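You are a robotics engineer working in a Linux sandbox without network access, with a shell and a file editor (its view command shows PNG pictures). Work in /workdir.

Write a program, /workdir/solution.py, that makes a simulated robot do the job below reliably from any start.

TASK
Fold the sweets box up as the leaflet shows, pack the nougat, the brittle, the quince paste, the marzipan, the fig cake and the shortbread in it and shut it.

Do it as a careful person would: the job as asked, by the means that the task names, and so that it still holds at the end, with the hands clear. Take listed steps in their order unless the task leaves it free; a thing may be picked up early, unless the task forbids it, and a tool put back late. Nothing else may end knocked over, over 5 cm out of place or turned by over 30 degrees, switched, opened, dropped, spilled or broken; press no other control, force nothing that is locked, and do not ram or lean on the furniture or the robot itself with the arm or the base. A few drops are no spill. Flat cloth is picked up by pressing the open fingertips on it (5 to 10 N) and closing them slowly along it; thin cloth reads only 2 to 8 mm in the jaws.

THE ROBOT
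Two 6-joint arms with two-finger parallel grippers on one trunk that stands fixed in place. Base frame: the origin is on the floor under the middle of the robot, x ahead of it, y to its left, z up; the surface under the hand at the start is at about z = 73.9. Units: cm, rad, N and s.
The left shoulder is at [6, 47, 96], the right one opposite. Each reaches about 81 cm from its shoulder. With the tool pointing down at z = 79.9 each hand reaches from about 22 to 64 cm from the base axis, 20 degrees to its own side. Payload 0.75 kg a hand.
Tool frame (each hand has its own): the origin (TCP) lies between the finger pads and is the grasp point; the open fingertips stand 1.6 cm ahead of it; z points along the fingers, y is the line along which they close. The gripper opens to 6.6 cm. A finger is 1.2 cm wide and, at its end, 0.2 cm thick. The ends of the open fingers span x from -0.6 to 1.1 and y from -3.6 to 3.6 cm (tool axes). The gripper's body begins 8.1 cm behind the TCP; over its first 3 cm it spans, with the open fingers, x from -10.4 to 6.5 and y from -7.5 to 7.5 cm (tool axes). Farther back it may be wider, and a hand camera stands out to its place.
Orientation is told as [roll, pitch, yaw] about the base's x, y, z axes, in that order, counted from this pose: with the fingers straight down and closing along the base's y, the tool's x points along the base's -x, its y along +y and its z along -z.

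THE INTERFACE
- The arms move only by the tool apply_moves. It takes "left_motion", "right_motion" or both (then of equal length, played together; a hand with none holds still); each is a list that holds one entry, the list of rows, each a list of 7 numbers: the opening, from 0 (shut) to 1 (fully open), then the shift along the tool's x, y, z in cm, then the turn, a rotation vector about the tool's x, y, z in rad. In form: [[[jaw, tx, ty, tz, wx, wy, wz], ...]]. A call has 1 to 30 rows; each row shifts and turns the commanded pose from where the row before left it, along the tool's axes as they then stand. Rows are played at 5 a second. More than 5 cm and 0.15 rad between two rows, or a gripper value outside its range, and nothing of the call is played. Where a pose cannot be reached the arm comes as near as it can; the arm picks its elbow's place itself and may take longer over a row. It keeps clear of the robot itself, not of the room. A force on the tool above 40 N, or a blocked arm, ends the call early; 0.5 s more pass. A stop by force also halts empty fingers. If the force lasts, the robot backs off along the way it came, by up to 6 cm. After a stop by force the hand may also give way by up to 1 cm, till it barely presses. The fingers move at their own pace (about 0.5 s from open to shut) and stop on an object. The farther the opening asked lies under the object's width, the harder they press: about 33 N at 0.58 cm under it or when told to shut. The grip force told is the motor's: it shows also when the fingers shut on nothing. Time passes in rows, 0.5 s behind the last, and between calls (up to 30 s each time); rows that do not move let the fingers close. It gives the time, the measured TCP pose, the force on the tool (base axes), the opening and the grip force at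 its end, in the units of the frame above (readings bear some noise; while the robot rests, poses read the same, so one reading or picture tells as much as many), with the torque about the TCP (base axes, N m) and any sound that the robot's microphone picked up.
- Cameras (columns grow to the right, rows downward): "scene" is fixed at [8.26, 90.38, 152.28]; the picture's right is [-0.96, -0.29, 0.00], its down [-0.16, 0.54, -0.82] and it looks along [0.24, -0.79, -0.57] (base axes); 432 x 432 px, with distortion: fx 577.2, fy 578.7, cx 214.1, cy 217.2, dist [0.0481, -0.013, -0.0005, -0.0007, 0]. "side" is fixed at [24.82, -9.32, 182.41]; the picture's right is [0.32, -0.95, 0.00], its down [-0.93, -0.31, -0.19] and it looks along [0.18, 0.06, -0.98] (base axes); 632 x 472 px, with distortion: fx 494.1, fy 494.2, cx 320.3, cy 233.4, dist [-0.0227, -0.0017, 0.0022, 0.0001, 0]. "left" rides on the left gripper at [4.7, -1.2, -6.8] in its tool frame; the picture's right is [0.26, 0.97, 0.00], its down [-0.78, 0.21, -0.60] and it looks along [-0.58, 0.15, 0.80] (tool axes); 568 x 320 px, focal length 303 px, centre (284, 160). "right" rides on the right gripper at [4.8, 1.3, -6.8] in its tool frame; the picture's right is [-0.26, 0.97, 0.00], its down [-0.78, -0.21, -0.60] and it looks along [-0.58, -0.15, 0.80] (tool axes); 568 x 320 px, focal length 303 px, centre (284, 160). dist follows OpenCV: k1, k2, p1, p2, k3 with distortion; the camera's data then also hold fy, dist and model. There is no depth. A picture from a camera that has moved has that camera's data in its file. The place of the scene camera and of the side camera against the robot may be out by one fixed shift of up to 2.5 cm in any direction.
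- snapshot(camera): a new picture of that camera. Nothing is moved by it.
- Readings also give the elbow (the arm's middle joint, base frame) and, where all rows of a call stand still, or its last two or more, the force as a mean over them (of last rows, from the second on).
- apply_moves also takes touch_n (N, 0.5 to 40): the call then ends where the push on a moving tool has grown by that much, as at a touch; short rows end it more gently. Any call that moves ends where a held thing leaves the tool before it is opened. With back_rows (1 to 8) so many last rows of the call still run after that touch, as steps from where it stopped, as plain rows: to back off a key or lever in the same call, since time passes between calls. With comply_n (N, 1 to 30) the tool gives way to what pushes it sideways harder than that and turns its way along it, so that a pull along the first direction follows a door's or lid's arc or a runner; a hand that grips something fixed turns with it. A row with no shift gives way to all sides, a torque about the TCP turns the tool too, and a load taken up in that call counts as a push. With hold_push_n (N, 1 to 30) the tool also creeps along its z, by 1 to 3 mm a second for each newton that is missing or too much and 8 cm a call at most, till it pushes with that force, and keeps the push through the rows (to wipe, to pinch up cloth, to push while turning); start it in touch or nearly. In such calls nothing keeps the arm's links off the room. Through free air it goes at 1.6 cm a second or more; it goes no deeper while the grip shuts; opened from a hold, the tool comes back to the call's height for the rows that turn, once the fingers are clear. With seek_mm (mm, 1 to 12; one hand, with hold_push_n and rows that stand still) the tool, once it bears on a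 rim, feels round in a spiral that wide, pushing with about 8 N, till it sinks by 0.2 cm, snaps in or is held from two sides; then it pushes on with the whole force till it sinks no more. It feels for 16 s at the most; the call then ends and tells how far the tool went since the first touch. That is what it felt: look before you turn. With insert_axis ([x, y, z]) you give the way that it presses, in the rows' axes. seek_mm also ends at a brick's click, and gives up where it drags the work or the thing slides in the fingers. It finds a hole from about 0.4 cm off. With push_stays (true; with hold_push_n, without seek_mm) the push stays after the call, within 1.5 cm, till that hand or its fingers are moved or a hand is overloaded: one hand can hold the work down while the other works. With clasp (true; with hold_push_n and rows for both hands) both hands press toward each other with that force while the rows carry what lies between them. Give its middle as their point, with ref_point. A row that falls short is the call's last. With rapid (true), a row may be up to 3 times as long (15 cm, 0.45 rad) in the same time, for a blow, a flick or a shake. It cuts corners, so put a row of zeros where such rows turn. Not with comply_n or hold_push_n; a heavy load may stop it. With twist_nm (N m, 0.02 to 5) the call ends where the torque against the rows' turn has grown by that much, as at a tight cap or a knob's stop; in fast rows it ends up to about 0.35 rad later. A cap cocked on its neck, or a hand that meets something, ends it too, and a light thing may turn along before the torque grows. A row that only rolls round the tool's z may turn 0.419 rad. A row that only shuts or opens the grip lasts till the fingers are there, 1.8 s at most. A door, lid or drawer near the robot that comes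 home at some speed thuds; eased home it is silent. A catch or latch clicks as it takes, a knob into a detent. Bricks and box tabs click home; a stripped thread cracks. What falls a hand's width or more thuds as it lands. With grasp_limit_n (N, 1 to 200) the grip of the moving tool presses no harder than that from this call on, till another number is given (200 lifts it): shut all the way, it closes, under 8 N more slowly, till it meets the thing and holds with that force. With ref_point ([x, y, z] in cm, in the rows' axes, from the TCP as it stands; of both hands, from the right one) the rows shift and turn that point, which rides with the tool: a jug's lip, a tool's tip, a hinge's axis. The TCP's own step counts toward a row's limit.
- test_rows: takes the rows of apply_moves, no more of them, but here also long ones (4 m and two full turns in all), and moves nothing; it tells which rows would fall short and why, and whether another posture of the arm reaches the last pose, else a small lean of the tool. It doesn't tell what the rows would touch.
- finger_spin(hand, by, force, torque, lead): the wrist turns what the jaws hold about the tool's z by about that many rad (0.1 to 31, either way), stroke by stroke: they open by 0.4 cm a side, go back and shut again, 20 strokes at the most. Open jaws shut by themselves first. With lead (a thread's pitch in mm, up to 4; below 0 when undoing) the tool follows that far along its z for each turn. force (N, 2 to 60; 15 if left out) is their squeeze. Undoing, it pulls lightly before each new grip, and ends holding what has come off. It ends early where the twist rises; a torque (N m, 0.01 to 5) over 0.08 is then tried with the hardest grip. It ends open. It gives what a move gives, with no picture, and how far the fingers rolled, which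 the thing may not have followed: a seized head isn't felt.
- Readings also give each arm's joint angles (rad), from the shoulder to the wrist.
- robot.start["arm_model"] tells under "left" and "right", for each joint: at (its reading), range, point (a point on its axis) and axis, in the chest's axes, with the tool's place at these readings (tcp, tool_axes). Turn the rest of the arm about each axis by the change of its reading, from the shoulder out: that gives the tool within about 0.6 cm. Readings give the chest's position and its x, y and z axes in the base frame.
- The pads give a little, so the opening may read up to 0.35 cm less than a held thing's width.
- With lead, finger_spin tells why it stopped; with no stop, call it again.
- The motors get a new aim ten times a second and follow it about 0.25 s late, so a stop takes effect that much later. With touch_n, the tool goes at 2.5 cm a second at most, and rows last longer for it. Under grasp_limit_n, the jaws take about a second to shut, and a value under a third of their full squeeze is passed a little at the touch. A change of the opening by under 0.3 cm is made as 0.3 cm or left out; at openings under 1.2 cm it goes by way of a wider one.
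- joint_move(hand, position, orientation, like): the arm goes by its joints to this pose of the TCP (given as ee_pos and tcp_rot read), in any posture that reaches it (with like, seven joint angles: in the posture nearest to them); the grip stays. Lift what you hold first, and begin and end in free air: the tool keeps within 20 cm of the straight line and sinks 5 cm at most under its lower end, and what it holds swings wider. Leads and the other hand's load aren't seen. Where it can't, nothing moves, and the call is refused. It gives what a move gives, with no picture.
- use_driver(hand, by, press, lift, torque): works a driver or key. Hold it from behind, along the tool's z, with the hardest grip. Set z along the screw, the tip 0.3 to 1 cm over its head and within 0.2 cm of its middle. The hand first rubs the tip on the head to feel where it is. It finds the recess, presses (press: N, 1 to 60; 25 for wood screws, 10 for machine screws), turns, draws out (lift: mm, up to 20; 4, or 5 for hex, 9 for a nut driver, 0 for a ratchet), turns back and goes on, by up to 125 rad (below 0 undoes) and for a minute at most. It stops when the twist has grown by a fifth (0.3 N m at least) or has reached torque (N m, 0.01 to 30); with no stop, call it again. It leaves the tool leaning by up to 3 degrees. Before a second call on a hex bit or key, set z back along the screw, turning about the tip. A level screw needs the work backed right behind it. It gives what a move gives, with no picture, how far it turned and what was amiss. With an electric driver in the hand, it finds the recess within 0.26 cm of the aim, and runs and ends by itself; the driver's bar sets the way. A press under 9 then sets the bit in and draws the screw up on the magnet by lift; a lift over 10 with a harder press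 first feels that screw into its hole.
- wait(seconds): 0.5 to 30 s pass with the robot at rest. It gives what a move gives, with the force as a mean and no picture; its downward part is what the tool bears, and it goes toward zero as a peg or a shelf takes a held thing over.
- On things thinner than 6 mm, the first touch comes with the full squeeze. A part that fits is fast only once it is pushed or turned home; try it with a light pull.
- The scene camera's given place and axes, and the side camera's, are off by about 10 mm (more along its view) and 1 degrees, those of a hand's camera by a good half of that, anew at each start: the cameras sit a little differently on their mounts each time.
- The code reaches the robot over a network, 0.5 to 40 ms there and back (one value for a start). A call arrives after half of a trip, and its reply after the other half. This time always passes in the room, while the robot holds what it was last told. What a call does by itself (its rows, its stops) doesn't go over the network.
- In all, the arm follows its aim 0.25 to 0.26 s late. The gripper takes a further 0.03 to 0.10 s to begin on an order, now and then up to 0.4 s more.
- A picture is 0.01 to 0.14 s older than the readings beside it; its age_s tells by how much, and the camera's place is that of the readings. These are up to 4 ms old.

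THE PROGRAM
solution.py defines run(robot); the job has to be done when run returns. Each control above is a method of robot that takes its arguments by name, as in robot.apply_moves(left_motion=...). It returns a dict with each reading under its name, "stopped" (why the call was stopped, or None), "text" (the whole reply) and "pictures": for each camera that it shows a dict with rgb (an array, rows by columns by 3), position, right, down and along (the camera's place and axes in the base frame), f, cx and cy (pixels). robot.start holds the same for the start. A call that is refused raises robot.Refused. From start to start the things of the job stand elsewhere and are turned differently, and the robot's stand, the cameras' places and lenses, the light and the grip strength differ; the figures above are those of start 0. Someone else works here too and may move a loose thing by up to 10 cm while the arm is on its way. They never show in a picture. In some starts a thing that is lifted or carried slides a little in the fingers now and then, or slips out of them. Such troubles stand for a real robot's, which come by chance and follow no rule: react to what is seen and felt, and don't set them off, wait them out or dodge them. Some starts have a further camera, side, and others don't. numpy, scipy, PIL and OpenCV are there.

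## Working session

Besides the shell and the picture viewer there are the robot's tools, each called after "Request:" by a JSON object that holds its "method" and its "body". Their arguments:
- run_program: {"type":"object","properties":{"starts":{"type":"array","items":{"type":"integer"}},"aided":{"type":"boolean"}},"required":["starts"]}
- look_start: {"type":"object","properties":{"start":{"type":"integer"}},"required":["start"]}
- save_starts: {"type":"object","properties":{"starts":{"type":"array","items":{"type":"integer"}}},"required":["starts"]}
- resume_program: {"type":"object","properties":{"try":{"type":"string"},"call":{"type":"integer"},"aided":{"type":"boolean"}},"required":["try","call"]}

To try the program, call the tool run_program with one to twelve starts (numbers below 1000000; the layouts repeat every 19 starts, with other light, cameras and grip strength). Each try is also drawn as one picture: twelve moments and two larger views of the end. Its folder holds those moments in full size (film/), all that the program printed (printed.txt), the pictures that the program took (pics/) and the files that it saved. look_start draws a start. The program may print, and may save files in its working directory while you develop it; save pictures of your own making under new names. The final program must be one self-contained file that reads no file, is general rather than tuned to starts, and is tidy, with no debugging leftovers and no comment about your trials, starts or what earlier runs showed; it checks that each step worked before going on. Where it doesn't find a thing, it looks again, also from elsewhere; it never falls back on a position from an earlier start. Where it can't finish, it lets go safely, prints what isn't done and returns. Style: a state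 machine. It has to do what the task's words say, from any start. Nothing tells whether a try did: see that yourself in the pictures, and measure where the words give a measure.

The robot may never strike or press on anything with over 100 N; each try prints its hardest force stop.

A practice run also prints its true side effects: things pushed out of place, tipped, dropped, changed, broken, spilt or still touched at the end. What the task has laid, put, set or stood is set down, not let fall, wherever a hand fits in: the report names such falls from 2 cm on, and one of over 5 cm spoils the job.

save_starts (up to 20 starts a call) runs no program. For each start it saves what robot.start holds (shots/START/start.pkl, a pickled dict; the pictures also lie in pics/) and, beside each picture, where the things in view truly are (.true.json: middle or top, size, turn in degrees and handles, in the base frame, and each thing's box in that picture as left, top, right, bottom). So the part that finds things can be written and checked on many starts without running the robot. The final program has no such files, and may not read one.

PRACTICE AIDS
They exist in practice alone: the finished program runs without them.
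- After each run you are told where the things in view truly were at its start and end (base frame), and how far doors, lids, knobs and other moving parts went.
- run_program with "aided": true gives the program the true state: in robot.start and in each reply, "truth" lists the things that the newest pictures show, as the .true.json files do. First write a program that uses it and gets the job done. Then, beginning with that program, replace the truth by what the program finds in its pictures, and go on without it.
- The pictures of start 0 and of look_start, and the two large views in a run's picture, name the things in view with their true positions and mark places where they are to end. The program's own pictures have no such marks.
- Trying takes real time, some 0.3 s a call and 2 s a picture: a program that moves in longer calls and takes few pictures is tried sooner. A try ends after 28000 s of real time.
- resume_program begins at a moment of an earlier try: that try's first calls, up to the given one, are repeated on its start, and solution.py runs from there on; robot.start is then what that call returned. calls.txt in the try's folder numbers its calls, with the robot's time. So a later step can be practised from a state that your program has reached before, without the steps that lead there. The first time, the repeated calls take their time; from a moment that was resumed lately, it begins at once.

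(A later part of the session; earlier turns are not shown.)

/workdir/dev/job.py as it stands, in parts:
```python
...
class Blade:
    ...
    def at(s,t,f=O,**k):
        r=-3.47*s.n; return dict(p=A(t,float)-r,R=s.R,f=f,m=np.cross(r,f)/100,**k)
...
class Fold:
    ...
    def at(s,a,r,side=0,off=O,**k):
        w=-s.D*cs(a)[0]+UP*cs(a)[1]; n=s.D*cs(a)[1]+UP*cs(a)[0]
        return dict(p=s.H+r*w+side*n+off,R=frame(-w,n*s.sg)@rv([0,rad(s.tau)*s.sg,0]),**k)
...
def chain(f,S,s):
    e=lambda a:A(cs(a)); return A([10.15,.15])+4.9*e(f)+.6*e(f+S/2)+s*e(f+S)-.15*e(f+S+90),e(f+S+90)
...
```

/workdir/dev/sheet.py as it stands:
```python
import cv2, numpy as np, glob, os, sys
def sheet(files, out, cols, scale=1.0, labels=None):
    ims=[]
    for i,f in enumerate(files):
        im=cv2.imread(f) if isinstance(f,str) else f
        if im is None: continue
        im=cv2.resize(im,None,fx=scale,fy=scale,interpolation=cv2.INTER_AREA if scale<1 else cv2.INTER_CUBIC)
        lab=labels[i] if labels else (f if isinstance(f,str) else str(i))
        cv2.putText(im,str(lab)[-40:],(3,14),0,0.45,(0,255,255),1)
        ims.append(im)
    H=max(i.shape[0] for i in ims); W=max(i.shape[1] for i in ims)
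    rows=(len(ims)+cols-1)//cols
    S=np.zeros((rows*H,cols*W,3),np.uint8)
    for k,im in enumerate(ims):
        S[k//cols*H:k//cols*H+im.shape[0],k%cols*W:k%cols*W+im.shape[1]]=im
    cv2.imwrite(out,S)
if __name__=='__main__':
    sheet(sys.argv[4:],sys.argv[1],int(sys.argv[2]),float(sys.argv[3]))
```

```bash
cd /workdir; cat dev/m.py
```

```text
import numpy as np, pickle, builtins
from scipy.spatial.transform import Rotation as Rot
np.set_printoptions(precision=2,suppress=True,linewidth=200,legacy='1.25')
A=np.array; rad=np.radians; deg=np.degrees; norm=np.linalg.norm
R0=np.diag([-1.,1,-1]); UP=A([0,0,1.]); TZ=73.9; IDX=[0,1,3,4,5,6]
TIP=A([0.33,0,1.51]); BAND=rad([.05,.65,.35,.22,.22,.25]); STIFF=A([50,300,250,9,40,10.])
CAL={17:dict(right=[.44,.01,.09,-.68,-.43,1.92],left=[-1.11,1.33,-1.95,-.05,3.81,0]),14:dict(right=[.8,-.36,.89,-1.07,-1.79,-.52],left=[1.55,.72,-.93,-3.84,-.06,1.49])}
def dbg(*a):
    with open('dbg.txt','a') as f: print(*a,file=f)
def Rof(rpy): return Rot.from_euler('xyz',rpy).as_matrix()@R0
def rv(w):
    t=np.sqrt(w[0]**2+w[1]**2+w[2]**2)
    if t<1e-12: return np.eye(3)
    x,y,z=w[0]/t,w[1]/t,w[2]/t; K=A([[0,-z,y],[z,0,-x],[-y,x,0]]); return np.eye(3)+np.sin(t)*K+(1-np.cos(t))*K@K
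def lg(R): return Rot.from_matrix(R).as_rotvec()
def unit(v): v=A(v,float); return v/norm(v)
def frame(z,y):
    z=unit(z); y=A(y,float); y=unit(y-z*(y@z)); return np.column_stack([np.cross(y,z),y,z])
def Rz(a): return rv([0,0,a])
def lean(d,t,y): return frame(unit(d)*np.sin(rad(t))-UP*np.cos(rad(t)),y)
def cs(a): return np.cos(rad(a)),np.sin(rad(a))
class Unreach(Exception): pass
class Arm:
    def __init__(s,m,chest=(0,0,96)):
        s.q0=A(m['at'])[IDX]; s.pt=A(m['point'])[IDX]+chest; s.ax=A([unit(a) for a in A(m['axis'])[IDX]]); s.rng=A(m['range'])[IDX]
        s.p0=A(m['tcp'])+chest; U,_,V=np.linalg.svd(A(m['tool_axes']).T); s.R0=U@V
    def fk(s,q):
        R=np.eye(3); t=np.zeros(3); ax=[]; pt=[]
        for a,p,d in zip(s.ax,s.pt,q-s.q0):
            ax.append(R@a); pt.append(R@p+t); Q=rv(a*d); t=t+R@(p-Q@p); R=R@Q
        p=R@s.p0+t; ax=A(ax); pt=A(pt)
        return p,R@s.R0,np.vstack([np.cross(ax,p-pt).T,ax.T])
    def ik(s,p,R,q):
        q=A(q,float); W=A([1,1,1,20,20,20])
        for i in range(30):
            a,Q,J=s.fk(q); e=np.r_[p-a,lg(R@Q.T)]*W
            if norm(e)<2e-3: break
            J=J*W[:,None]; d=np.linalg.solve(J.T@J+0.3*np.eye(6),J.T@e)
            q=np.clip(q+d*min(1,0.5/np.abs(d).max()),s.rng[:,0],s.rng[:,1])
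        return q,norm(e)
class Hand:
    def __init__(s,bot,name,off):
        s.bot=bot; s.h=name; s.arm=Arm(bot.model[name]); s.off=rad(off); s.jaw=min(6.6,bot.last[name+'_opening']); s.anchor()
    def q(s):
        r=s.bot.last; return s.arm.ik(A(r[s.h+'_ee_pos']),Rof(r[s.h+'_tcp_rot']),A(r[s.h+'_joint angles'])[IDX])[0]
    def at(s,q): p,R,_=s.arm.fk(q+s.off); return p+R@TIP,R
    def pose(s): return s.at(s.q())
    def force(s): return A(s.bot.last[s.h+'_force'])
    def torque(s): return A(s.bot.last[s.h+'_torque'])
    def opening(s): return s.bot.last[s.h+'_opening']
    def anchor(s):
        s.qd=s.q(); s.qc=s.qd.copy(); s.lag=np.zeros(6); s.bias=getattr(s,'bias',np.zeros(6)); s.p,s.R=s.at(s.qd); s.f=np.zeros(3); s.m=np.zeros(3)
    def solve(s,p,R,q):
        q,e=s.arm.ik(p-R@TIP,R,q+s.off); return q-s.off,e
    def posture(s,p,R):
        a=s.arm; d=p-21.6*R[:,2]-a.pt[1]; q=a.q0.copy(); q[:]=np.arctan2(d[1],d[0]),.4,1.3,0,0,0
        for i in range(20):
            t,Q,J=a.fk(q); J=(J[:3]+np.cross(J[3:].T,-20*Q[:,2]).T)[:,:3]; e=p-R@TIP-20*R[:,2]-(t-20*Q[:,2])
            dq=np.linalg.solve(J.T@J+4*np.eye(3),J.T@e); q[:3]=np.clip(q[:3]+np.clip(dq,-.4,.4),a.rng[:3,0],a.rng[:3,1])
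        _,Q,J=a.fk(q); X,Y=J[3:,3],J[3:,4]; F=np.column_stack([X,Y,np.cross(X,Y)])
        q[3:]=Rot.from_matrix(F.T@R@Q.T@F).as_euler('XYX')*[1,1,np.sign(X@J[3:,5])]
        return s.solve(A(p,float),R,q-s.off)
    def margin(s,way):
        q=None; m=9
        for w in way:
            q,e=s.posture(w['p'],w['R']) if q is None else s.solve(w['p'],w['R'],q)
            if e>.05: return -e
            m=min(m,(q-s.arm.rng[:,0]).min(),(s.arm.rng[:,1]-q).min(),abs(q[4])*(1 if q[4]>0 else -1)-.1)
        return m
    def row(s,qc,big):
        a,Ra,_=s.arm.fk(s.qc); b,Rb,_=s.arm.fk(qc); s.qc=qc; d=Ra.T@(b-a); w=lg(Ra.T@Rb)
        n=int(max(1,np.ceil(norm(d)/4.9/big),np.ceil(norm(w)/0.149/big)))
        return [[float(x) for x in (np.clip(s.jaw/6.6,0,1),*(rv(-w*i/n)@d/n),*(w/n))] for i in range(n)]
    def plan(s,way,step=3,turn=0.14,big=1):
        rows=[]
        for w_ in way:
            p=A(w_.get('p',s.p),float); R=w_.get('R',s.R); f=A(w_.get('f',s.f),float); jaw=w_.get('jaw',s.jaw); w=lg(s.R.T@R); j0=s.jaw; m=A(w_.get('m',0*f if 'f' in w_ else s.m),float)
            n=int(max(w_.get('n',1),np.ceil(norm(p-s.p)/step-1e-6),np.ceil(norm(w)/turn-1e-6)))
            for t in np.arange(1,n+1)/n:
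                q,e=s.solve(s.p+t*(p-s.p),s.R@rv(w*t),s.qd)
                if e>0.1: raise Unreach(f'{s.h} {s.p+t*(p-s.p)} {e:.2f} {deg(q)}')
                s.lag=np.clip(s.lag+4*(q-s.qd),-BAND,BAND); s.qd=q; J=s.arm.fk(q)[2]; s.jaw=j0+t*(jaw-j0) if w_.get('ramp') else jaw
                F=s.f+t*(f-s.f); M=s.m+t*(m-s.m)+np.cross(s.R@rv(w*t)@TIP,F)/100
                rows+=s.row(q+s.lag+s.bias+w_.get('dq',0)+(J[:3].T@F/100+J[3:].T@M)/STIFF,big)
            s.p,s.R,s.f,s.m=p,R,f,m
        return rows
    def path(s,way,step=3,turn=0.14,tag='',**k):
        rows=s.plan(way,step,turn,3 if k.get('rapid') else 1)
        for i in range(0,len(rows),30):
            s.bot.last=r=s.bot.r.apply_moves(**{s.h+'_motion':[rows[i:i+30]]},**k)
            if r['stopped']: break
        s.report(tag)
        if r['stopped']: s.anchor()
        return r
    def report(s,tag):
        p,R=s.pose(); r=s.bot.last
        dbg(f"{r['time_s']:5.1f} {s.h[0]} {tag}",p.round(1),'e',(p-s.p).round(1),deg(lg(R@s.R.T)).round(1),'F',s.force().round(0),round(r[('left','right')[s.h=='left']+'_force'][2]),'j',s.opening(),r[s.h+'_finger_force'],*[l for l in r['text'].split('\n') if not l.startswith(('left','right','chest','time_s')) and 'so far' not in l])
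    def tau(s):
        J=s.arm.fk(s.q())[2]; return J[:3].T@s.force()/100+J[3:].T@s.torque()
    def joints(s,qs,tag='',**k):
        s.bot.last=r=s.bot.r.apply_moves(**{s.h+'_motion':[sum((s.row(q,1) for q in qs),[])]},**k); s.report(tag)
        if r['stopped']: s.anchor()
        return r
    def go(s,tag='',**w): return s.path([w],tag=tag)
    def trim(s,n=2,tol=0.1):
        for i in range(n):
            p,R=s.pose()
            if norm(p-s.p)<tol and norm(lg(R@s.R.T))<0.007: break
            if norm(p-s.p)>2.5: raise Unreach(f'{s.h} fell short {p} {s.p}')
            e=s.qd-s.q(); s.lag=np.where(np.abs(e)>0.001,np.sign(e)*BAND,s.lag); s.bias=np.clip(s.bias+0.8*e,-.04,.04); s.path([{}],tag='trim')
    def jump(s,p,R,**_):
        q,e=s.posture(p,R)
        if e>.1: raise Unreach(f'jump {s.h} {p} {e:.2f} {deg(q)}')
        s.lag=np.clip(4*(q-s.qd),-BAND,BAND); s.qc=q+s.bias+s.lag; a,Q,_=s.arm.fk(s.qc)
        s.bot.last=s.bot.r.joint_move(hand=s.h,position=[float(x) for x in a],orientation=[float(x) for x in Rot.from_matrix(Q@R0).as_euler('xyz')],like=[float(x) for x in np.insert(s.qc,2,0)])
        s.qd=q; s.p,s.R,s.f,s.m=A(p,float),R,np.zeros(3),np.zeros(3); s.report('jump')
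        if s.bot.last['stopped']: raise Unreach('jump stopped')
    def rise(s,z=10,**k):
        s.path([dict(p=s.p+max(0,TZ+z-s.p[2])*UP,f=0*UP,**k)],grasp_limit_n=200)
    def hover(s,w,jaw,z=10):
        if s.p[2]<TZ+z-1 or abs(jaw-s.jaw)>.1: s.rise(z,jaw=jaw)
        s.jump(w['p']*[1,1,0]+(TZ+z)*UP,w['R'])
PIV={'right side':(-10.15,-.15),'left side':(10.15,-.15),'front wall':(0,10.15),'back wall':(0,-10.15)}
class Bot:
    def __init__(s,robot,start):
        s.r=robot; s.last=robot.start; s.log=[]; s.truth={}
        s.model=pickle.load(open(f'/workdir/shots/{start}/start.pkl','rb'))['arm_model']
        s.L=Hand(s,'left',CAL[start]['left']); s.R=Hand(s,'right',CAL[start]['right'])
    def snap(s,c,tag=''):
        r=s.r.snapshot(camera=c); T={t['name'].replace('sweets box ',''):t for t in r.get('truth',[])}; s.truth.update(T); s.seen=T; s.when={**getattr(s,'when',{}),**{n:s.last['time_s'] for n in T}}
        s.log.append(dict(tag=tag,cam=c,pic=r['pictures'][c],read={k:v for k,v in s.last.items() if k not in('pictures','text')},truth=T))
        b=T.get('sweets box')
        if b:
            a=rad(b['yaw']-180); ax=[t['axis'] for n,t in T.items() if n in('front wall','wall top','inner wall')]
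            if 'lid' in T and abs(T['lid']['now'])<3 and abs(T.get('back wall',{}).get('now',0))<3: d=A(b['centre'])-T['lid']['centre']; a=np.arctan2(-d[0],d[1])
            s.B=Rz(a); s.c=A([*b['centre'][:2],TZ])
        dbg('     snap',len(s.log)-1,c,tag,s.state())
    def state(s):
        b=s.truth.get('sweets box',{}); return f"{b.get('centre')} {b.get('yaw')} {b.get('tilt')} "+' '.join(''.join(w[0] for w in n.split())+f"={t['now']:.0f}"+'?'*(s.when[n]<s.last['time_s']-.3) for n,t in s.truth.items() if abs(t.get('now',0))>0.7)
    def ang(s,name,cam='right'):
        for c in (cam,'scene','left'):
            s.snap(c,name)
            if name in s.seen: break
        return s.truth.get(name,{}).get('now')
    def both(s,wl,wr,tag='',**k):
        L,R=[],[]
        for a,b in zip(wl,wr):
            L+=s.L.plan([a]); R+=s.R.plan([b])
            for rows,h in ((L,s.L),(R,s.R)): rows+=[[h.jaw/6.6]+[0.]*6]*(max(len(L),len(R))-len(rows))
        for i in range(0,len(L),30):
            s.last=r=s.r.apply_moves(left_motion=[L[i:i+30]],right_motion=[R[i:i+30]],**k)
            if r['stopped']: break
        for h in (s.L,s.R):
            h.report(tag)
            if r['stopped']: h.anchor()
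        return r
    def W(s,u,v,z): return s.c+s.B@A([u,v,z])
    def save(s): pickle.dump(dict(snaps=s.log,model=s.model),open('log.pkl','wb'))
```

```bash
cd /workdir; cat dev/job.py
```

```text
from m import *
SH=np.eye(6)[1]; O=np.zeros(3)
def loc(b,p): return (b.B.T@(p-b.c)).round(1)
def yawof(B): return deg(np.arctan2(B[1,0],B[0,0]))
def park(h):
    h.rise(14); s=1 if h.h=='left' else -1; h.jump(A([33,s*(22 if s>0 else 48),TZ+18]),R0)
class Blade:
    def __init__(s,h,P,lam=50):
        s.h=h; s.P=unit(P); s.n=s.P*cs(lam)[0]+UP*cs(lam)[1]; s.z=0
        s.R=min((lean(s.P,lam,s.n*sg) for sg in (1,-1)),key=lambda R:R[0,0])
    def at(s,t,f=O,**k):
        r=-3.47*s.n; return dict(p=A(t,float)-r,R=s.R,f=f,m=np.cross(r,f)/100,**k)
    def tip(s): p,R=s.h.pose(); return p-3.47*R[:,1]*np.sign(R[:,1]@s.n)
    def near(s,t,z=1.5):
        h=s.h
        if norm(lg(h.R.T@s.R))>.6 or norm(s.tip()-t)>12: h.hover(s.at(t),6.6,z=9)
        h.path([s.at(t+z*UP,jaw=6.6)]); h.trim()
    def land(s,t,down=2):
        s.h.path([s.at(t,n=2),s.at(t,-down*UP,n=2)]); s.z=s.tip()[2]-TZ
def place(b,goal,yaw,P=12):
    L,R=b.L,b.R; K=Blade(L,Rz(rad(25))@[0,-1,0],40); y0=yawof(b.B); G=A([*goal,TZ]); pl,pr=A([0,12.6,.3]),A([0,-22,.3])
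    pos=lambda t,q:b.c+t*(G-b.c)+Rz(rad(y0+t*(yaw-y0)))@q
    RR=lean([1,0,0],0,[0,1,0]); L.hover(K.at(pos(0,pl)),6.6); R.hover(dict(p=pos(0,pr),R=RR),0)
    b.both([K.at(pos(0,pl)+2*UP)],[dict(p=pos(0,pr)+2*UP)]); L.trim(); R.trim()
    n=int(max(norm(pos(1,q)-pos(0,q)) for q in (pl,pr))/1.5)+2
    def way(q,mk):
        fr=.42*P*unit(pos(1,q)-pos(0,q))
        return [mk(pos(0,q),0*UP,n=2),mk(pos(0,q),-P*UP,n=2)]+[mk(pos(t,q),fr-P*UP) for t in np.arange(n+1)/n]+[mk(pos(1,q),fr-P*UP,n=2),mk(pos(1,q),-P*UP),mk(pos(1,q),0*UP,n=2),mk(pos(1,q)+9*UP,0*UP)]
    b.both(way(pl,K.at),way(pr,lambda p,f,**k:dict(p=p,f=f,**k))); L.go(p=L.p+[0,10,2]); b.snap('scene'); b.snap('right'); print('place',b.state())
def press(h,p,P,**k):
    h.path([dict(p=p,n=2,**k),dict(f=-.5*P*UP,n=2)]); h.path([dict(f=-np.clip(1.5*P+4-h.force()[2],.5*P,1.4*P)*UP,n=2)])
def pin(b,u,v,P=15,tilt=20):
    h=b.R; R=lean(b.B[:,1],tilt,b.B[:,0]); R=min((R,R@Rz(np.pi)),key=lambda R:abs(h.posture(b.W(u,v,.3),R)[0][5])); p=b.W(u,v,.3+.5*cs(tilt)[1])
    h.hover(dict(p=p,R=R),6.6); h.go(p=p+4*UP); h.trim(); press(h,p,P)
def stop(b,K,E):
    d=K.P; K.near(E-d); K.land(E-d,3); K.h.path([K.at(E+.2*d,-4*UP+2*d,n=3)])
def flift(b,K,E,w,nm,N=6,top=32,down=2):
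    h=K.h; d=K.P; K.near(E-1.2*d); K.land(E-1.2*d,down)
    h.path([K.at(E+.2*d,-down*UP+2*d,n=3),K.at(E+.2*d,-down*UP+4*d,n=2)]); T=K.tip(); T-=d*max(0,(T-E)@d-.4)
    h.path([K.at(T,-down*UP+N*d,n=2)]+[K.at(T+w*(1-cs(a)[0])*d+w*cs(a)[1]*UP,N*(1-a/120)*(d*cs(a)[0]-UP*cs(a)[1])) for a in np.linspace(0,top,7)]+[{}])
    t=K.tip()-T; a=b.ang(nm,h.h); p=K.tip()
    h.path([K.at(p-.5*d,n=3),K.at(E-1.5*d+(p[2]-TZ)*UP,n=2)]); r=b.ang(nm,h.h)
    print(nm,'T',round((T-E)@d,2),round(T[2]-TZ,2),'tip',round(t@d,2),round(t[2],2),'a',a,'rest',r); return r
class Fold:
    def __init__(s,b,name,H,D,w,h=None,tau=0):
        s.b=b; s.h=h or b.R; s.name=name; s.Hl,s.Dl=H,D; s.w=w; s.tau=tau; s.set(b.c,b.B)
        s.sg=1; s.sg=1 if abs(s.h.posture(**s.at(90,2))[0][5])<np.pi/2 else -1
    def set(s,c,B): s.H=c+B@A([*s.Hl,.15]); s.D=B@A([*s.Dl,0]); return s
    def at(s,a,r,side=0,off=O,**k):
        w=-s.D*cs(a)[0]+UP*cs(a)[1]; n=s.D*cs(a)[1]+UP*cs(a)[0]
        return dict(p=s.H+r*w+side*n+off,R=frame(-w,n*s.sg)@rv([0,rad(s.tau)*s.sg,0]),**k)
def erect(b,F,P=10):
    h=F.h; I=.7*F.D+.15*UP; out=[]; at=lambda rho,o,**k:F.at(90+rho,0,-o/2-.08,I,jaw=o,**k); w=at(0,6.6)
    h.hover(w,6.6); h.go(p=w['p']+4*UP); h.trim(); press(h,w['p'],P)
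    h.path([at(0,5.8),at(0,5.1),at(6,5.1),at(12,4.8),at(18,4.8),at(24,4.5),{}],grasp_limit_n=200); out.append((h.opening(),b.ang(F.name),round(h.force()[2])))
    h.path([at(24,o) for o in (4,3.5,3,2.5,2,1.5)]+[dict(f=O,n=2),F.at(110,2.6,n=3)]); out.append((h.opening(),b.ang(F.name)))
    print('erect',*out)
def roll(b,F,top=147,hold=10,r=2.6,end=88):
    h=F.h; out=[]; ax=np.cross(UP,F.D)
    h.path([F.at(110,r,jaw=0,n=3)]); out.append((h.opening(),b.ang(F.name)))
    rr=h.path([F.at(a,r,f=-2*UP,m=ax*.4) for a in np.linspace(115,top,7)]); out.append((h.opening(),b.ang(F.name),round(h.force()[2]),rr['stopped']))
    b.last=b.r.wait(seconds=hold); out.append(b.ang(F.name))
    h.path([F.at(a,r,f=O) for a in np.linspace(top-7,end,8)]); out.append(b.ang(F.name)); print('roll',F.name,*out,b.state())
def release(b,h,jaw=4,z=9):
    for i in range(3):
        if not h.path([dict(jaw=jaw,n=3),dict(p=h.p+max(0,TZ+z-h.p[2])*UP)])['stopped']: break
def carry(b,F,goal,yaw,r=2.6):
    c0,y0=b.c.copy(),yawof(b.B); G=A([*goal,TZ]); n=int(norm(G-c0)/1.5+abs(yaw-y0)/4)+2
    F.h.path([F.set(c0+t*(G-c0),Rz(rad(y0+t*(yaw-y0)))).at(88,r,off=.4*UP) for t in np.arange(n+1)/n]); F.h.trim(1); b.snap(F.h.h); print('carry',b.state())
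def prop_ear(b,sd):
    nm=('right','left')[sd>0]+' back ear'; V=b.B[:,1]; KL=Blade(b.L,-V,48); stop(b,KL,b.W(sd*13,15.77,0)); K=Blade(b.R,V,22)
    for i in range(3):
        if flift(b,K,b.W(sd*12.5,-15.45,0),5.6,nm)>4: break
    else: raise Unreach('ear')
    z=K.z; K=Blade(b.R,V,42); W=lambda v,h:b.W(sd*12.8,v,z+h); K.near(W(-16.5,0)); K.land(W(-16.5,0),1)
    b.R.path([K.at(W(-14.5,.1),1.5*V,n=2),K.at(W(-12.2,.3),V,n=3),K.at(W(-12.2,.5))]); E=KL.tip()
    b.both([KL.at(E+1.2*V,-UP,n=2),{}],[{},K.at(W(-11.8,2.8),n=3)]); b.snap('left'); print('prop',b.truth['sweets box']['foot_top_z'],b.state())
    b.L.path([KL.at(E-3.4*V,-UP-V,n=4)]); b.R.path([K.at(W(-13,.5),n=2),K.at(W(-17.5,.7),n=3),K.at(W(-18,6))]); return KL
def sweep(b,K,sd,top=60):
    h=b.L; V=b.B[:,1]; nm=('right','left')[sd>0]+' side'; U=sd*13.6; out=[]; pin(b,sd*2.5,4); b.snap('left'); c,B=b.c+K.z*UP,b.B; W=lambda *p:c+B@p; out.append(loc(b,K.tip()))
    h.path([K.at(W(U,v,0),-d*UP-f*V) for v,f,d in ((11,1,2),(10,3,2),(8.8,4,0))],step=1); out.append((loc(b,K.tip()),b.ang(nm,'left')))
    for rng in ((10,40),(50,top)):
        h.path([K.at(W(sd*(10.15+3.6*cs(a)[0]+.5*cs(a)[1]),8.6,3.6*cs(a)[1]-.6*cs(a)[0]),-2*V+min(7,.2*a)*(UP*cs(a)[0]-.6*sd*B[:,0]*cs(a)[1]),dq=-.01*SH) for a in np.arange(rng[0],rng[1]+1,10)]); out.append((loc(b,K.tip()),h.force().round(),b.ang(nm,'left')))
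    h.path([K.at(W(sd*15.5,9,1.5),n=4),K.at(W(sd*15.5,18,5)),K.at(W(sd*14,24,10))]); a=b.ang(nm,'left'); print(nm,*out,'->',a,b.state()); b.R.rise(9); b.snap('right'); return a
def wall(b,sd): return Fold(b,('right','left')[sd>0]+' side',(sd*10.15,-3),(-sd,0),4.9)
def prop_wall(b,F,K,E,lift=6):
    d=K.P; K.near(E-1.5*d); K.land(E-1.5*d,1); F.h.path([F.at(88,2.6,off=lift*UP,n=4)]); b.snap('left'); print('lifted',b.truth['sweets box'],b.state())
    K.h.path([K.at(E+3.2*d+K.z*UP,d-UP,n=4)]); F.h.path([F.at(88,2.6,off=.5*UP,n=4)]); release(b,F.h); b.snap('right')
def raise_ear(b,sd):
    nm=('right','left')[sd>0]+' back ear'; V=b.B[:,1]; KL=Blade(b.L,-V,48); stop(b,KL,b.W(sd*13,15.77,0)); K=Blade(b.R,V,22)
    for i in range(3):
        if flift(b,K,b.W(sd*12.5,-15.45,0),5.6,nm)>4: break
    else: raise Unreach('ear')
    W=lambda v,h:b.W(sd*12.5,v,K.z+h)
    b.R.path([K.at(W(-16.7,.1),n=3),K.at(W(-16.7,0),-UP,n=2),K.at(W(-14.5,.1),1.5*V,n=2),K.at(W(-12.2,.6),2*V,n=2),K.at(W(-10.9,2.6),3*V,n=3),K.at(W(-10,3.5),3*V,n=2),{}]); a=b.ang(nm)
    b.both([KL.at(KL.tip()+2*V+UP,n=2),KL.at(KL.tip()+8*V+9*UP)],[K.at(W(-15,4)),K.at(W(-17,7))]); r=b.ang(nm); print('scoop',a,r,b.state()); return r
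def spanner(b,sd,eps,top=60,hold=2):
    h=b.R; U,V=b.B[:,0],b.B[:,1]; H=b.W(sd*10.15,0,.15); nm=('right','left')[sd>0]+' side'; out=[]
    def at(a,e,s,sg,**k):
        Q=rv(-sd*V*rad(a)); d=-V*cs(e)[0]+UP*cs(e)[1]
        return dict(p=H+Q@(sd*2.5*U-9.85*V+s*d),R=Q@frame(-d,sg*U),**k)
    e=min(eps+10,75); sg=max((1,-1),key=lambda g:h.margin([at(0,e,7,g),at(0,e,1,g),at(0,80,1,g),at(30,80,1,g),at(top,80,1,g)])-.5*(at(0,e,1,g)['R'][2,0]>0)); 
    h.path([at(0,e,7.5,sg,jaw=6.6),at(0,e,4,sg)]); h.trim(); h.path([at(0,e,1.1,sg,n=2),dict(jaw=0,n=3)]); out.append((h.opening(),b.ang(nm),b.state()))
    ax=-sd*V; h.path([at(0,80,1.1,sg)]+[at(a,80,1.1,sg,f=-2*UP,m=ax*.3*a/top) for a in np.linspace(7,top,8)]+[dict(n=5*hold)]); out.append((h.opening(),b.ang(nm),b.state()))
    h.path([at(a,80,1.1,sg,f=O) for a in np.linspace(top-7,22,5)]); out.append(b.ang(nm))
    for i in range(2): h.path([dict(jaw=6.6,n=2),at(22,70,7,sg)])
    r=b.ang(nm); print('spanner',sg,*out,r,b.state()); return r
def lpin(b,u,v,P=8,lam=42):
    K=Blade(b.L,-b.B[:,1],lam); t=b.W(u,v,.3); K.near(t,2.5); b.L.path([K.at(t,n=2),K.at(t,-P*UP,n=3)]); return K
def unpin(b):
    b.L.path([dict(f=O,n=2),dict(p=b.L.p+[0,6,9])])
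class Ear:
    def __init__(s,b,sd,fb):
        s.b=b; s.sd=sd; s.fb=fb; s.U,s.V=b.B[:,0],b.B[:,1]; s.H=b.W(sd*10.15,fb*9.85,.15); s.sg=1
        s.side=('right','left')[sd>0]+' side'; s.name=('right ','left ')[sd>0]+('back','front')[fb>0]+' ear'
    def at(s,a,e,r,d,tau=None,twist=0,**k):
        w=s.sd*s.U*cs(a)[0]+UP*cs(a)[1]; n=-s.sd*s.U*cs(a)[1]+UP*cs(a)[0]; E=s.fb*s.V*cs(e)[0]+n*cs(e)[1]; N=n*cs(e+twist)[0]-s.fb*s.V*cs(e+twist)[1]
        if tau is None: tau=deg(np.arctan2(E[2],w[2]))
        return dict(p=s.H+r*w+d*E,R=frame(-w*cs(tau)[0]-E*cs(tau)[1],s.sg*N),**k)
    def choose(s,h,way):
        m=[]
        for s.sg in (1,-1): m.append(h.margin(way()))
        s.sg=(1,-1)[int(np.argmax(m))]; dbg('margins',m)
def overfold(b,sd,a0,e0,top=142,hold=8):
    h=b.R; E=Ear(b,sd,-1); out=[]; t0=deg(np.arctan2(cs(a0)[0]*cs(e0)[1],cs(a0)[1])); r,d=1.4,3.0; ax=-sd*E.V
    flat=lambda:[E.at(a0+t*(88-a0),e0*(1-t),r,d,t0*(1-t),twist=-12*t) for t in np.arange(1,5)/4]
    over=lambda:[E.at(a,0,r,d,0,twist=-12*(a<115),f=-(2+6*(a-90)/50)*UP,m=ax*.4*(a-70)/70) for a in np.linspace(97,top,7)]
    turn=lambda:[E.at(88,e,2.4,3.6,0) for e in np.linspace(20,160,8)]
    E.choose(h,lambda:[E.at(a0,e0,r,d)]+flat()+over()+turn())
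    w=E.at(a0,e0,r,d); back=lambda x,**k:dict(p=w['p']-x*w['R'][:,2],R=w['R'],**k)
    h.rise(11,jaw=3.5); h.jump(**back(8)); h.path([back(5)]); h.trim(); h.path([back(0,n=3),dict(jaw=0,n=3)],grasp_limit_n=200); out.append((h.opening(),b.ang(E.name),b.ang(E.side)))
    h.path(flat()); out.append((h.opening(),b.ang(E.name),b.ang(E.side)))
    rr=h.path(over()); out.append((h.opening(),b.ang(E.name),b.ang(E.side),round(h.force()[2]),rr['stopped']))
    b.last=b.r.wait(seconds=hold)
    h.path([E.at(a,0,r,d,0,f=O) for a in np.linspace(top-7,88,8)]); h.path([dict(jaw=1.5)]); h.path([E.at(88,0,2.4,3.6,0,jaw=1.5),dict(jaw=0,n=2)]); out.append((h.opening(),b.ang(E.name),b.ang(E.side)))
    h.path(turn()+[dict(n=5)]); out.append((h.opening(),b.ang(E.name),b.ang(E.side)))
    h.path([E.at(88,e,2.4,3.6,0) for e in np.linspace(150,85,4)]); release(b,h,2.5); b.snap('right'); print('overfold',*out,b.state())
def turn_ear(b,sd,fb,a0,e0=0):
    h=b.R; E=Ear(b,sd,fb); out=[]
    turn=lambda:[E.at(a0,e,2.4,3.6,0) for e in np.linspace(e0,160,9)]
    E.choose(h,turn); h.rise(11,jaw=3.5); h.jump(**E.at(a0,e0,10,3.6,0)); h.path([E.at(a0,e0,7,3.6,0)]); h.trim(); h.path([E.at(a0,e0,2.4,3.6,0,n=3),dict(jaw=0,n=3)],grasp_limit_n=200); out.append((h.opening(),b.ang(E.name)))
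    h.path(turn()+[dict(n=5)]); out.append((h.opening(),b.ang(E.name),b.ang(E.side)))
    h.path([E.at(a0,e,2.4,3.6,0) for e in np.linspace(150,85,4)]); release(b,h,2.5); b.snap('right'); print('turn',*out,b.state())
def lift_ear(b,sd,pin,N=6,top=32,lam=12):
    h=b.R; nm=('right','left')[sd>0]+' back ear'; V=b.B[:,1]; K=Blade(h,V,lam); w=5.6
    for i in range(3):
        E=b.W(sd*12.7,-15.45,0); d=unit((pin-E)*[1,1,0]); d=d/(d@V)
        K.near(E-.65*V); K.land(E-.65*V,1); z=(K.z+.05)*UP
        h.path([K.at(E-.65*V+z),K.at(E+.5*V+z,n=3),K.at(E+.5*V+z,2*d,n=2)]); T=K.tip()
        h.path([K.at(T,N*d,n=2)]+[K.at(T+w*(1-cs(a)[0])*V+w*cs(a)[1]*UP,N*(1-a/120)*(d*cs(a)[0]-UP*cs(a)[1])) for a in np.linspace(0,top,7)]+[{}])
        t=K.tip()-T; a=b.ang(nm); p=K.tip()
        h.path([K.at(p-.5*V,n=3),K.at(E-1.5*V+(p[2]-TZ)*UP,n=2)]); r=b.ang(nm)
        print(nm,'T',round((T-E)@V,2),round(K.z,2),round(T[2]-TZ,2),'tip',round(t@V,2),round(t[2],2),'a',a,'rest',r)
        if r>6: break
    else: raise Unreach('ear')
    K=Blade(h,V,22); W=lambda v,z:b.W(sd*12.7,v,z)
    h.path([K.at(W(-16.7,.8),n=3),K.at(W(-16.6,.45),n=2)]); h.trim(1); h.path([K.at(W(-14.8,.45),n=2),K.at(W(-12.2,1.3),V,n=2),K.at(W(-10.9,3),1.5*V,n=3),K.at(W(-9.6,3.5),1.5*V,n=2),{}]); a=b.ang(nm)
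    h.path([K.at(W(-15,4)),K.at(W(-17,7))]); r=b.ang(nm); print('scoop',a,r,b.state())
    if r<35: raise Unreach('scoop')
    return r
def erect2(b,F,P=9):
    h=F.h; I=.7*F.D+.15*UP; out=[]; at=lambda rho,o,**k:F.at(90+rho,0,-o/2-.08,I,jaw=o,**k); w=at(0,6.6)
    h.hover(w,6.6); h.go(p=w['p']+4*UP); h.trim(); press(h,w['p'],P)
    h.path([at(0,5.8),at(0,5.1),at(6,5.1),at(12,4.8),at(18,4.8),at(24,4.5)]+[at(24-3*i,o) for i,o in enumerate((4,3.5,3,2.5,2))]+[dict(f=O,n=2),F.at(96,1.2,n=2),dict(jaw=0,n=10)],grasp_limit_n=200); out.append((h.opening(),b.ang(F.name)))
    release(b,h,5); r=b.ang(F.name); print('erect',*out,r,b.state()); return r
def move(b,sd,goal,yaw,a=82):
    F=wall(b,sd); h=b.R; h.hover(F.at(a,2),4); h.path([F.at(a,7)]); h.trim(); h.path([F.at(a,2,n=3),dict(jaw=0,n=3)]); carry(b,F,goal,yaw,2); release(b,h); b.snap('right')
def chain(f,S,s):
    e=lambda a:A(cs(a)); return A([10.15,.15])+4.9*e(f)+.6*e(f+S/2)+s*e(f+S)-.15*e(f+S+90),e(f+S+90)
def rpin(b,u,v,P=14,tilt=28):
    h=b.R; R=lean(b.B[:,1],tilt,b.B[:,0]); R=R if R[:,0]@b.B[:,1]>0 else R@Rz(np.pi); p=b.W(u,v,.3+.5*cs(tilt)[1])
    h.hover(dict(p=p,R=R),0,12); h.go(p=p+4*UP); h.trim(); press(h,p,P)
def enter(b,sd,goal,yaw,u=-3):
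    F=Fold(b,'',(sd*10.15,1),(-sd,0),4.9); h=b.R; h.hover(F.at(85,2),4); h.path([F.at(85,7)]); h.trim(); h.path([F.at(85,2,n=3),dict(jaw=0,n=3)]); carry(b,F,goal,yaw,2)
    V=b.B[:,1]; K=Blade(b.L,-V,48); K.near(b.W(u,23.5,0),3); h.path([F.at(88,2,off=5.5*UP,n=4)]); b.snap('left'); print('lifted',[(n,b.seen[n]['centre']) for n in ('sweets box','inner wall') if n in b.seen])
    b.L.path([K.at(b.W(u,22,1.6)),K.at(b.W(u,18,1.6),n=3)]); h.path([F.at(88,2,off=1*UP,n=4)]); release(b,h); b.snap('right'); print('enter',b.state()); return K
def curl(b,K,u=-3):
    h=b.L; V=b.B[:,1]; way=[]
    for f in (15,25,35,45,55,65,73,73,73):
        (v,z),(nv,nz)=chain(f,12,3.0); way.append(K.at(b.W(u,v,z),(2+f/60)*(nv*V+nz*UP)))
    h.path(way); b.snap('left'); print('curl',loc(b,K.tip()),h.force().round(),b.state())
    h.path([K.at(b.W(u,16,7),n=3),K.at(b.W(u,21,7),n=2),K.at(b.W(u,27,13))]); b.snap('left'); print('curl',b.state())
def crease(b,f0,goal,yaw,top=146,low=14):
    h=b.R; c,B=b.c.copy(),b.B.copy(); sg=1
    def at(f,psi,s=1.4,pose=None,**k):
        c_,B_=pose or (c,B); V=B_[:,1]; (v,z),_=chain(f,psi-f,s); d=V*cs(psi)[0]+UP*cs(psi)[1]; n=-V*cs(psi)[1]+UP*cs(psi)[0]
        return dict(p=c_+B_@[0,v,z]+.15*n,R=frame(-d,sg*n),**k)
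    U=B[:,0]; rollw=lambda:[at(f0,a,m=U*.25,f=-3*UP) for a in np.linspace(70,top,10)]+[at(f,top,m=U*.35,f=-9*UP) for f in np.linspace(f0,low,3)]
    m=[]
    for sg in (1,-1): m.append(h.margin([at(f0,62)]+rollw()))
    sg=(1,-1)[int(np.argmax(m))]; dbg('margins',m)
    w=at(f0,f0+2); R=at(f0,62)['R']; h.rise(14,jaw=4.5); h.jump(w['p']-6.5*R[:,2],R); h.trim(); h.path([dict(p=w['p'],n=3),dict(jaw=0,n=4)],grasp_limit_n=200); b.snap('right'); print('grip',h.opening(),b.state())
    h.path(rollw()+[dict(n=20)]); b.snap('right'); print('rolled',h.opening(),h.force().round(),b.state())
    h.path([at(f,a,f=O) for f,a in zip(np.linspace(low,30,6),np.linspace(top-5,100,6))]); y0=yawof(B); G=A([*goal,TZ]); b.snap('right'); print('back',b.state())
    h.path([at(30,100,pose=(c+t*(G-c),Rz(rad(y0+t*(yaw-y0))))) for t in np.arange(1,9)/8]); h.trim(1); release(b,h,3,12); b.snap('right'); print('creased',b.state())
def fork(b,u=-3):
    h=b.L; V=b.B[:,1]; c,B=b.c.copy(),b.B.copy()
    def at(v,z,lam,o,fv=0,fz=0,**k):
        K=Blade(h,-V,lam); f=fv*V+fz*UP; r=o/2*K.n
        return dict(p=c+B@[u,v,z]-r,R=K.R,jaw=o,f=f,m=np.cross(r,f)/100,**k)
    h.path([at(19,10,35,4.8),at(18,6.8,35,4.8)]); h.trim()
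    for way in ([at(13,7,35,4.8,n=3),at(10.5,7.2,35,4.8,-2,-1,n=2),at(9.3,7,35,4.8,-2,-2,n=2)],[at(7.4,6.6,32,4.6,-4,-3,n=3)],[at(7,5.5,25,4.5,-3,-5,n=3)],[at(7.1,3.8,12,3.9,0,-7,n=3)],[at(7.4,2,2,3.3,0,-7,n=3)],[at(7.9,1.3,0,2.7,0,-3,n=2),at(8.6,1.2,0,1.9,0,-1,n=2),at(9.4,1.2,0,.9,0,-1,n=2),dict(jaw=0,n=5)]):
        r=h.path(way,grasp_limit_n=200); b.snap('left'); b.snap('right'); print('fork',loc(b,h.pose()[0]),h.force().round(),h.opening(),b.last['left_finger_force'],b.state(),r['stopped'],[l for l in r['text'].split('\n') if 'sound' in l or 'click' in l])
    b.snap('scene'); release(b,h,4,10); b.snap('left'); print('released',b.state())
```

Request:
{"method": "resume_program", "body": {"try": "060_start17", "call": 284, "aided": true}}

```text
start 17: the program crashed; ended at 390 s after 39 calls; force stops 0; side effects: none; picture: runs/061_start17/film.png
truly, at the start (base frame, cm): sweets box middle [41.2, -15.1, 74.0], turned -179.0 degrees; nougat middle [28.4, 10.8, 74.8], turned 5.0 degrees; sweets box inside top [41.2, -15.3, 74.2], turned -179.0 degrees; brittle middle [29.3, 21.3, 74.8], turned -24.0 degrees; quince paste middle [39.0, 9.9, 74.8], turned -4.0 degrees; marzipan middle [40.4, 23.0, 74.8], turned -30.0 degrees; fig cake middle [56.7, 9.2, 74.8], turned 20.0 degrees; shortbread middle [48.5, 11.5, 74.8], turned 36.0 degrees; sweets box inner wall middle [40.9, 3.0, 74.0], turned to 0.0 degrees (shut 90.0, open 0.0); sweets box right side middle [28.6, -15.4, 74.0], turned to 0.0 degrees (shut 90.0, open 0.0); sweets box wall top middle [40.9, 0.3, 74.0], turned to -0.0 degrees (shut 90.0, open 0.0); sweets box right front ear middle [28.4, -2.6, 74.0], turned to -0.0 degrees (shut 90.0, open 0.0); sweets box front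 wall middle [41.0, -2.5, 74.0], turned to -0.0 degrees (shut 90.0, open 0.0); sweets box right back ear middle [28.8, -27.9, 74.0], turned to 0.0 degrees (shut 90.0, open 0.0); sweets box back wall middle [41.4, -27.8, 74.0], turned to -0.0 degrees (shut 90.0, open 0.0); sweets box left side middle [53.8, -14.9, 74.0], turned to 0.0 degrees (shut 90.0, open 0.0)
truly, at the end (base frame, cm): sweets box middle [37.9, -25.7, 74.1], turned 179.0 degrees; nougat middle [28.4, 10.8, 74.8], turned 5.0 degrees; sweets box inside top [37.9, -25.8, 74.2], turned 179.0 degrees; brittle middle [29.3, 21.3, 74.8], turned -24.0 degrees; quince paste middle [39.0, 9.9, 74.8], turned -4.0 degrees; marzipan middle [40.4, 23.0, 74.8], turned -30.0 degrees; fig cake middle [56.7, 9.2, 74.8], turned 20.0 degrees; shortbread middle [48.5, 11.5, 74.8], turned 36.0 degrees; sweets box right back ear middle [29.9, -35.8, 77.0], turned to 81.3 degrees (shut 90.0, open 0.0); sweets box right side middle [27.3, -25.6, 76.5], turned to 79.3 degrees (shut 90.0, open 0.0); sweets box inner wall middle [38.1, -9.0, 78.8], turned to 1.4 degrees (shut 90.0, open 0.0); sweets box left back ear middle [45.8, -36.2, 77.0], turned to 77.3 degrees (shut 90.0, open 0.0); sweets box back wall middle [37.8, -38.3, 74.1], turned to 0.0 degrees (shut 90.0, open 0.0); sweets box left side middle [48.5, -25.8, 76.5], turned to 78.9 degrees (shut 90.0, open 0.0); sweets box right front ear middle [30.3, -15.4, 77.0], turned to 83.3 degrees (shut 90.0, open 0.0); sweets box wall top middle [38.0, -11.2, 77.1], turned to 1.4 degrees (shut 90.0, open 0.0)
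truly, parts that move: sweets box inner wall turns from 90 (shut) to 0 (open) degrees: 0 at the start, 0 to 6.3 on the way, 1.4 at the end; sweets box right side turns from 90 (shut) to 0 (open) degrees: 0 at the start, 0 to 87.6 on the way, 79.3 at the end; sweets box wall top turns from 90 (shut) to 0 (open) degrees: -0 at the start, -0.1 to 7.2 on the way, 1.4 at the end; sweets box right front ear turns from 90 (shut) to 0 (open) degrees: -0 at the start, -17.9 to 154.4 on the way, 83.3 at the end; sweets box front wall turns from 90 (shut) to 0 (open) degrees: -0 at the start, -0.1 to 75.5 on the way, 35.3 at the end; sweets box right back ear turns from 90 (shut) to 0 (open) degrees: 0 at the start, 0 to 81.4 on the way, 81.3 at the end; sweets box back wall turns from 90 (shut) to 0 (open) degrees: -0 at the start, -0 to 2.5 on the way, 0 at the end; sweets box left side turns from 90 (shut) to 0 (open) degrees: 0 at the start, 0 to 80.7 on the way, 78.9 at the end
carry [38.1, -25.0, 74.3] -180.0 1 rfe=83 rs=87 lfe=81 ls=81? rbe=81
lifted [('sweets box', [37.6, -25.3, 77.1]), ('inner wall', [37.6, -7.1, 77.1])]
enter [37.9, -25.5, 75.0] 179.0 4 rfe=83 fw=3 wt=2 rs=80 iw=2 lfe=81 ls=81? rbe=81 bw=2
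curl [-3.4 11.6  8.8] [-4.  8.  1.] [38.0, -25.5, 74.0] 179.0 0 rfe=86 fw=76 wt=7 rs=79 iw=6 lfe=81? ls=81? rbe=81 lbe=77
curl [38.0, -25.5, 74.0] 179.0 0 rfe=83 fw=35 wt=7? rs=79 iw=1 lfe=81? ls=79 rbe=81 lbe=77
[37.9, -25.7, 74.1] 179.0 0 rfe=83 fw=35? wt=1 rs=79 iw=1 lfe=81? ls=79 rbe=81 lbe=77
Traceback (most recent call last):
  File "solution.py", line 7, in run
    crease(b,b.ang('front wall'),(34,-13),0); rpin(b,-2,-2.5); b.snap('left'); fork(b); b.R.rise(12)
    ~~~~~~^^^^^^^^^^^^^^^^^^^^^^^^^^^^^^^^^^
  File "/workdir/dev/job.py", line 190, in crease
    for sg in (1,-1): m.append(h.margin([at(f0,62)]+rollw()))
                                                    ~~~~~^^
  File "/workdir/dev/job.py", line 188, in <lambda>
    U=B[:,0]; rollw=lambda:[at(f0,a,m=U*.25,f=-3*UP) for a in np.linspace(70,top,10)]+[at(f,top,m=U*.35,f=-9*UP) for f in np.linspace(f0,low,3)]
                            ~~^^^^^^^^^^^^^^^^^^^^^^
TypeError: crease.<locals>.at() got multiple values for argument 'f'
```

```bash
cd /workdir; python3 - <<'E'
s=open('dev/job.py').read()
s=s.replace("""    def at(f,psi,s=1.4,pose=None,**k):
        c_,B_=pose or (c,B); V=B_[:,1]; (v,z),_=chain(f,psi-f,s);""","""    def at(fw,psi,s=1.4,pose=None,**k):
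        c_,B_=pose or (c,B); V=B_[:,1]; (v,z),_=chain(fw,psi-fw,s);""")
open('dev/job.py','w').write(s)
E
cat dev/stub.py; tail -12 runs/061_start17/calls.txt | cut -c1-150; ls runs/061_start17 runs/061_start17/pics | head -50; cat dev/show.py
```

```text
import sys; sys.path.insert(0,'/workdir/dev')
from m import *
import m as _m
_m.dbg=lambda *a:None
class _R: pass
def stub(n=14,c=(40,-20),yaw=0):
    r=_R(); r.start=pickle.load(open(f'/workdir/shots/{n}/start.pkl','rb')); b=Bot(r,n); b.c=A([*c,TZ]); b.B=Rz(rad(yaw)); return b
def show(h,way,tag=''):
    q=None
    for w in way:
        q,e=h.posture(w['p'],w['R']) if q is None else h.solve(w['p'],w['R'],q)
        body=A([w['p']+w['R']@[x,y,z] for x,y in ((-10.4,-2.5),(-10.4,2.5),(6.5,-2.5),(6.5,2.5),(0,7.5),(0,-7.5)) for z in (-9.7,-12.7)])
        print(tag,w['p'].round(1),deg(q).round(0),round(e,2),'minx',body[body[:,0].argmin()].round(1),'minz',round(body[:,2].min()-TZ,1))
312 383.7 s snapshot
313 386.1 s apply_moves
314 386.1 s snapshot
315 388.3 s apply_moves
316 388.3 s snapshot
317 389.7 s apply_moves
318 389.7 s snapshot
319 389.7 s snapshot
320 389.8 s snapshot
321 389.8 s snapshot
322 389.9 s snapshot
323 389.9 s snapshot
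runs/061_start17:
calls.txt
dbg.txt
film
film.png
log.pkl
pics
printed.txt
solution.py

runs/061_start17/pics:
330_scene.json
330_scene.png
331_right.json
331_right.png
340_right.json
340_right.png
346_left.json
346_left.png
351_right.json
351_right.png
358_left.json
358_left.png
360_left.json
360_left.png
362_left.json
362_left.png
364_right.json
364_right.png
365_right.json
365_right.png
366_scene.json
366_scene.png
367_left.json
367_left.png
368_scene.json
368_scene.png
369_right.json
369_right.png
import pickle,cv2,numpy as np,sys,glob,os
sys.path.insert(0,'/workdir/dev')
from sheet import sheet
# usage: show.py run|- cols scale idx[:x0,y0,x1,y1] ...
run=sys.argv[1]
run=max(glob.glob('/workdir/runs/*'),key=os.path.getmtime) if run=='-' else '/workdir/runs/'+run
L=pickle.load(open(run+'/log.pkl','rb'))['snaps']; ims=[];labs=[]
for a in sys.argv[4:]:
    k,*c=a.split(':'); s=L[int(k)]; im=s['pic']['rgb'][:,:,::-1]
    if c: x0,y0,x1,y1=map(int,c[0].split(',')); im=im[y0:y1,x0:x1]
    ims.append((255*(im/255.)**0.75).astype(np.uint8)); labs.append(f"{k} {s['cam']} {s['tag']}")
sheet(ims,'/workdir/view/a.png',int(sys.argv[2]),float(sys.argv[3]),labs)
```

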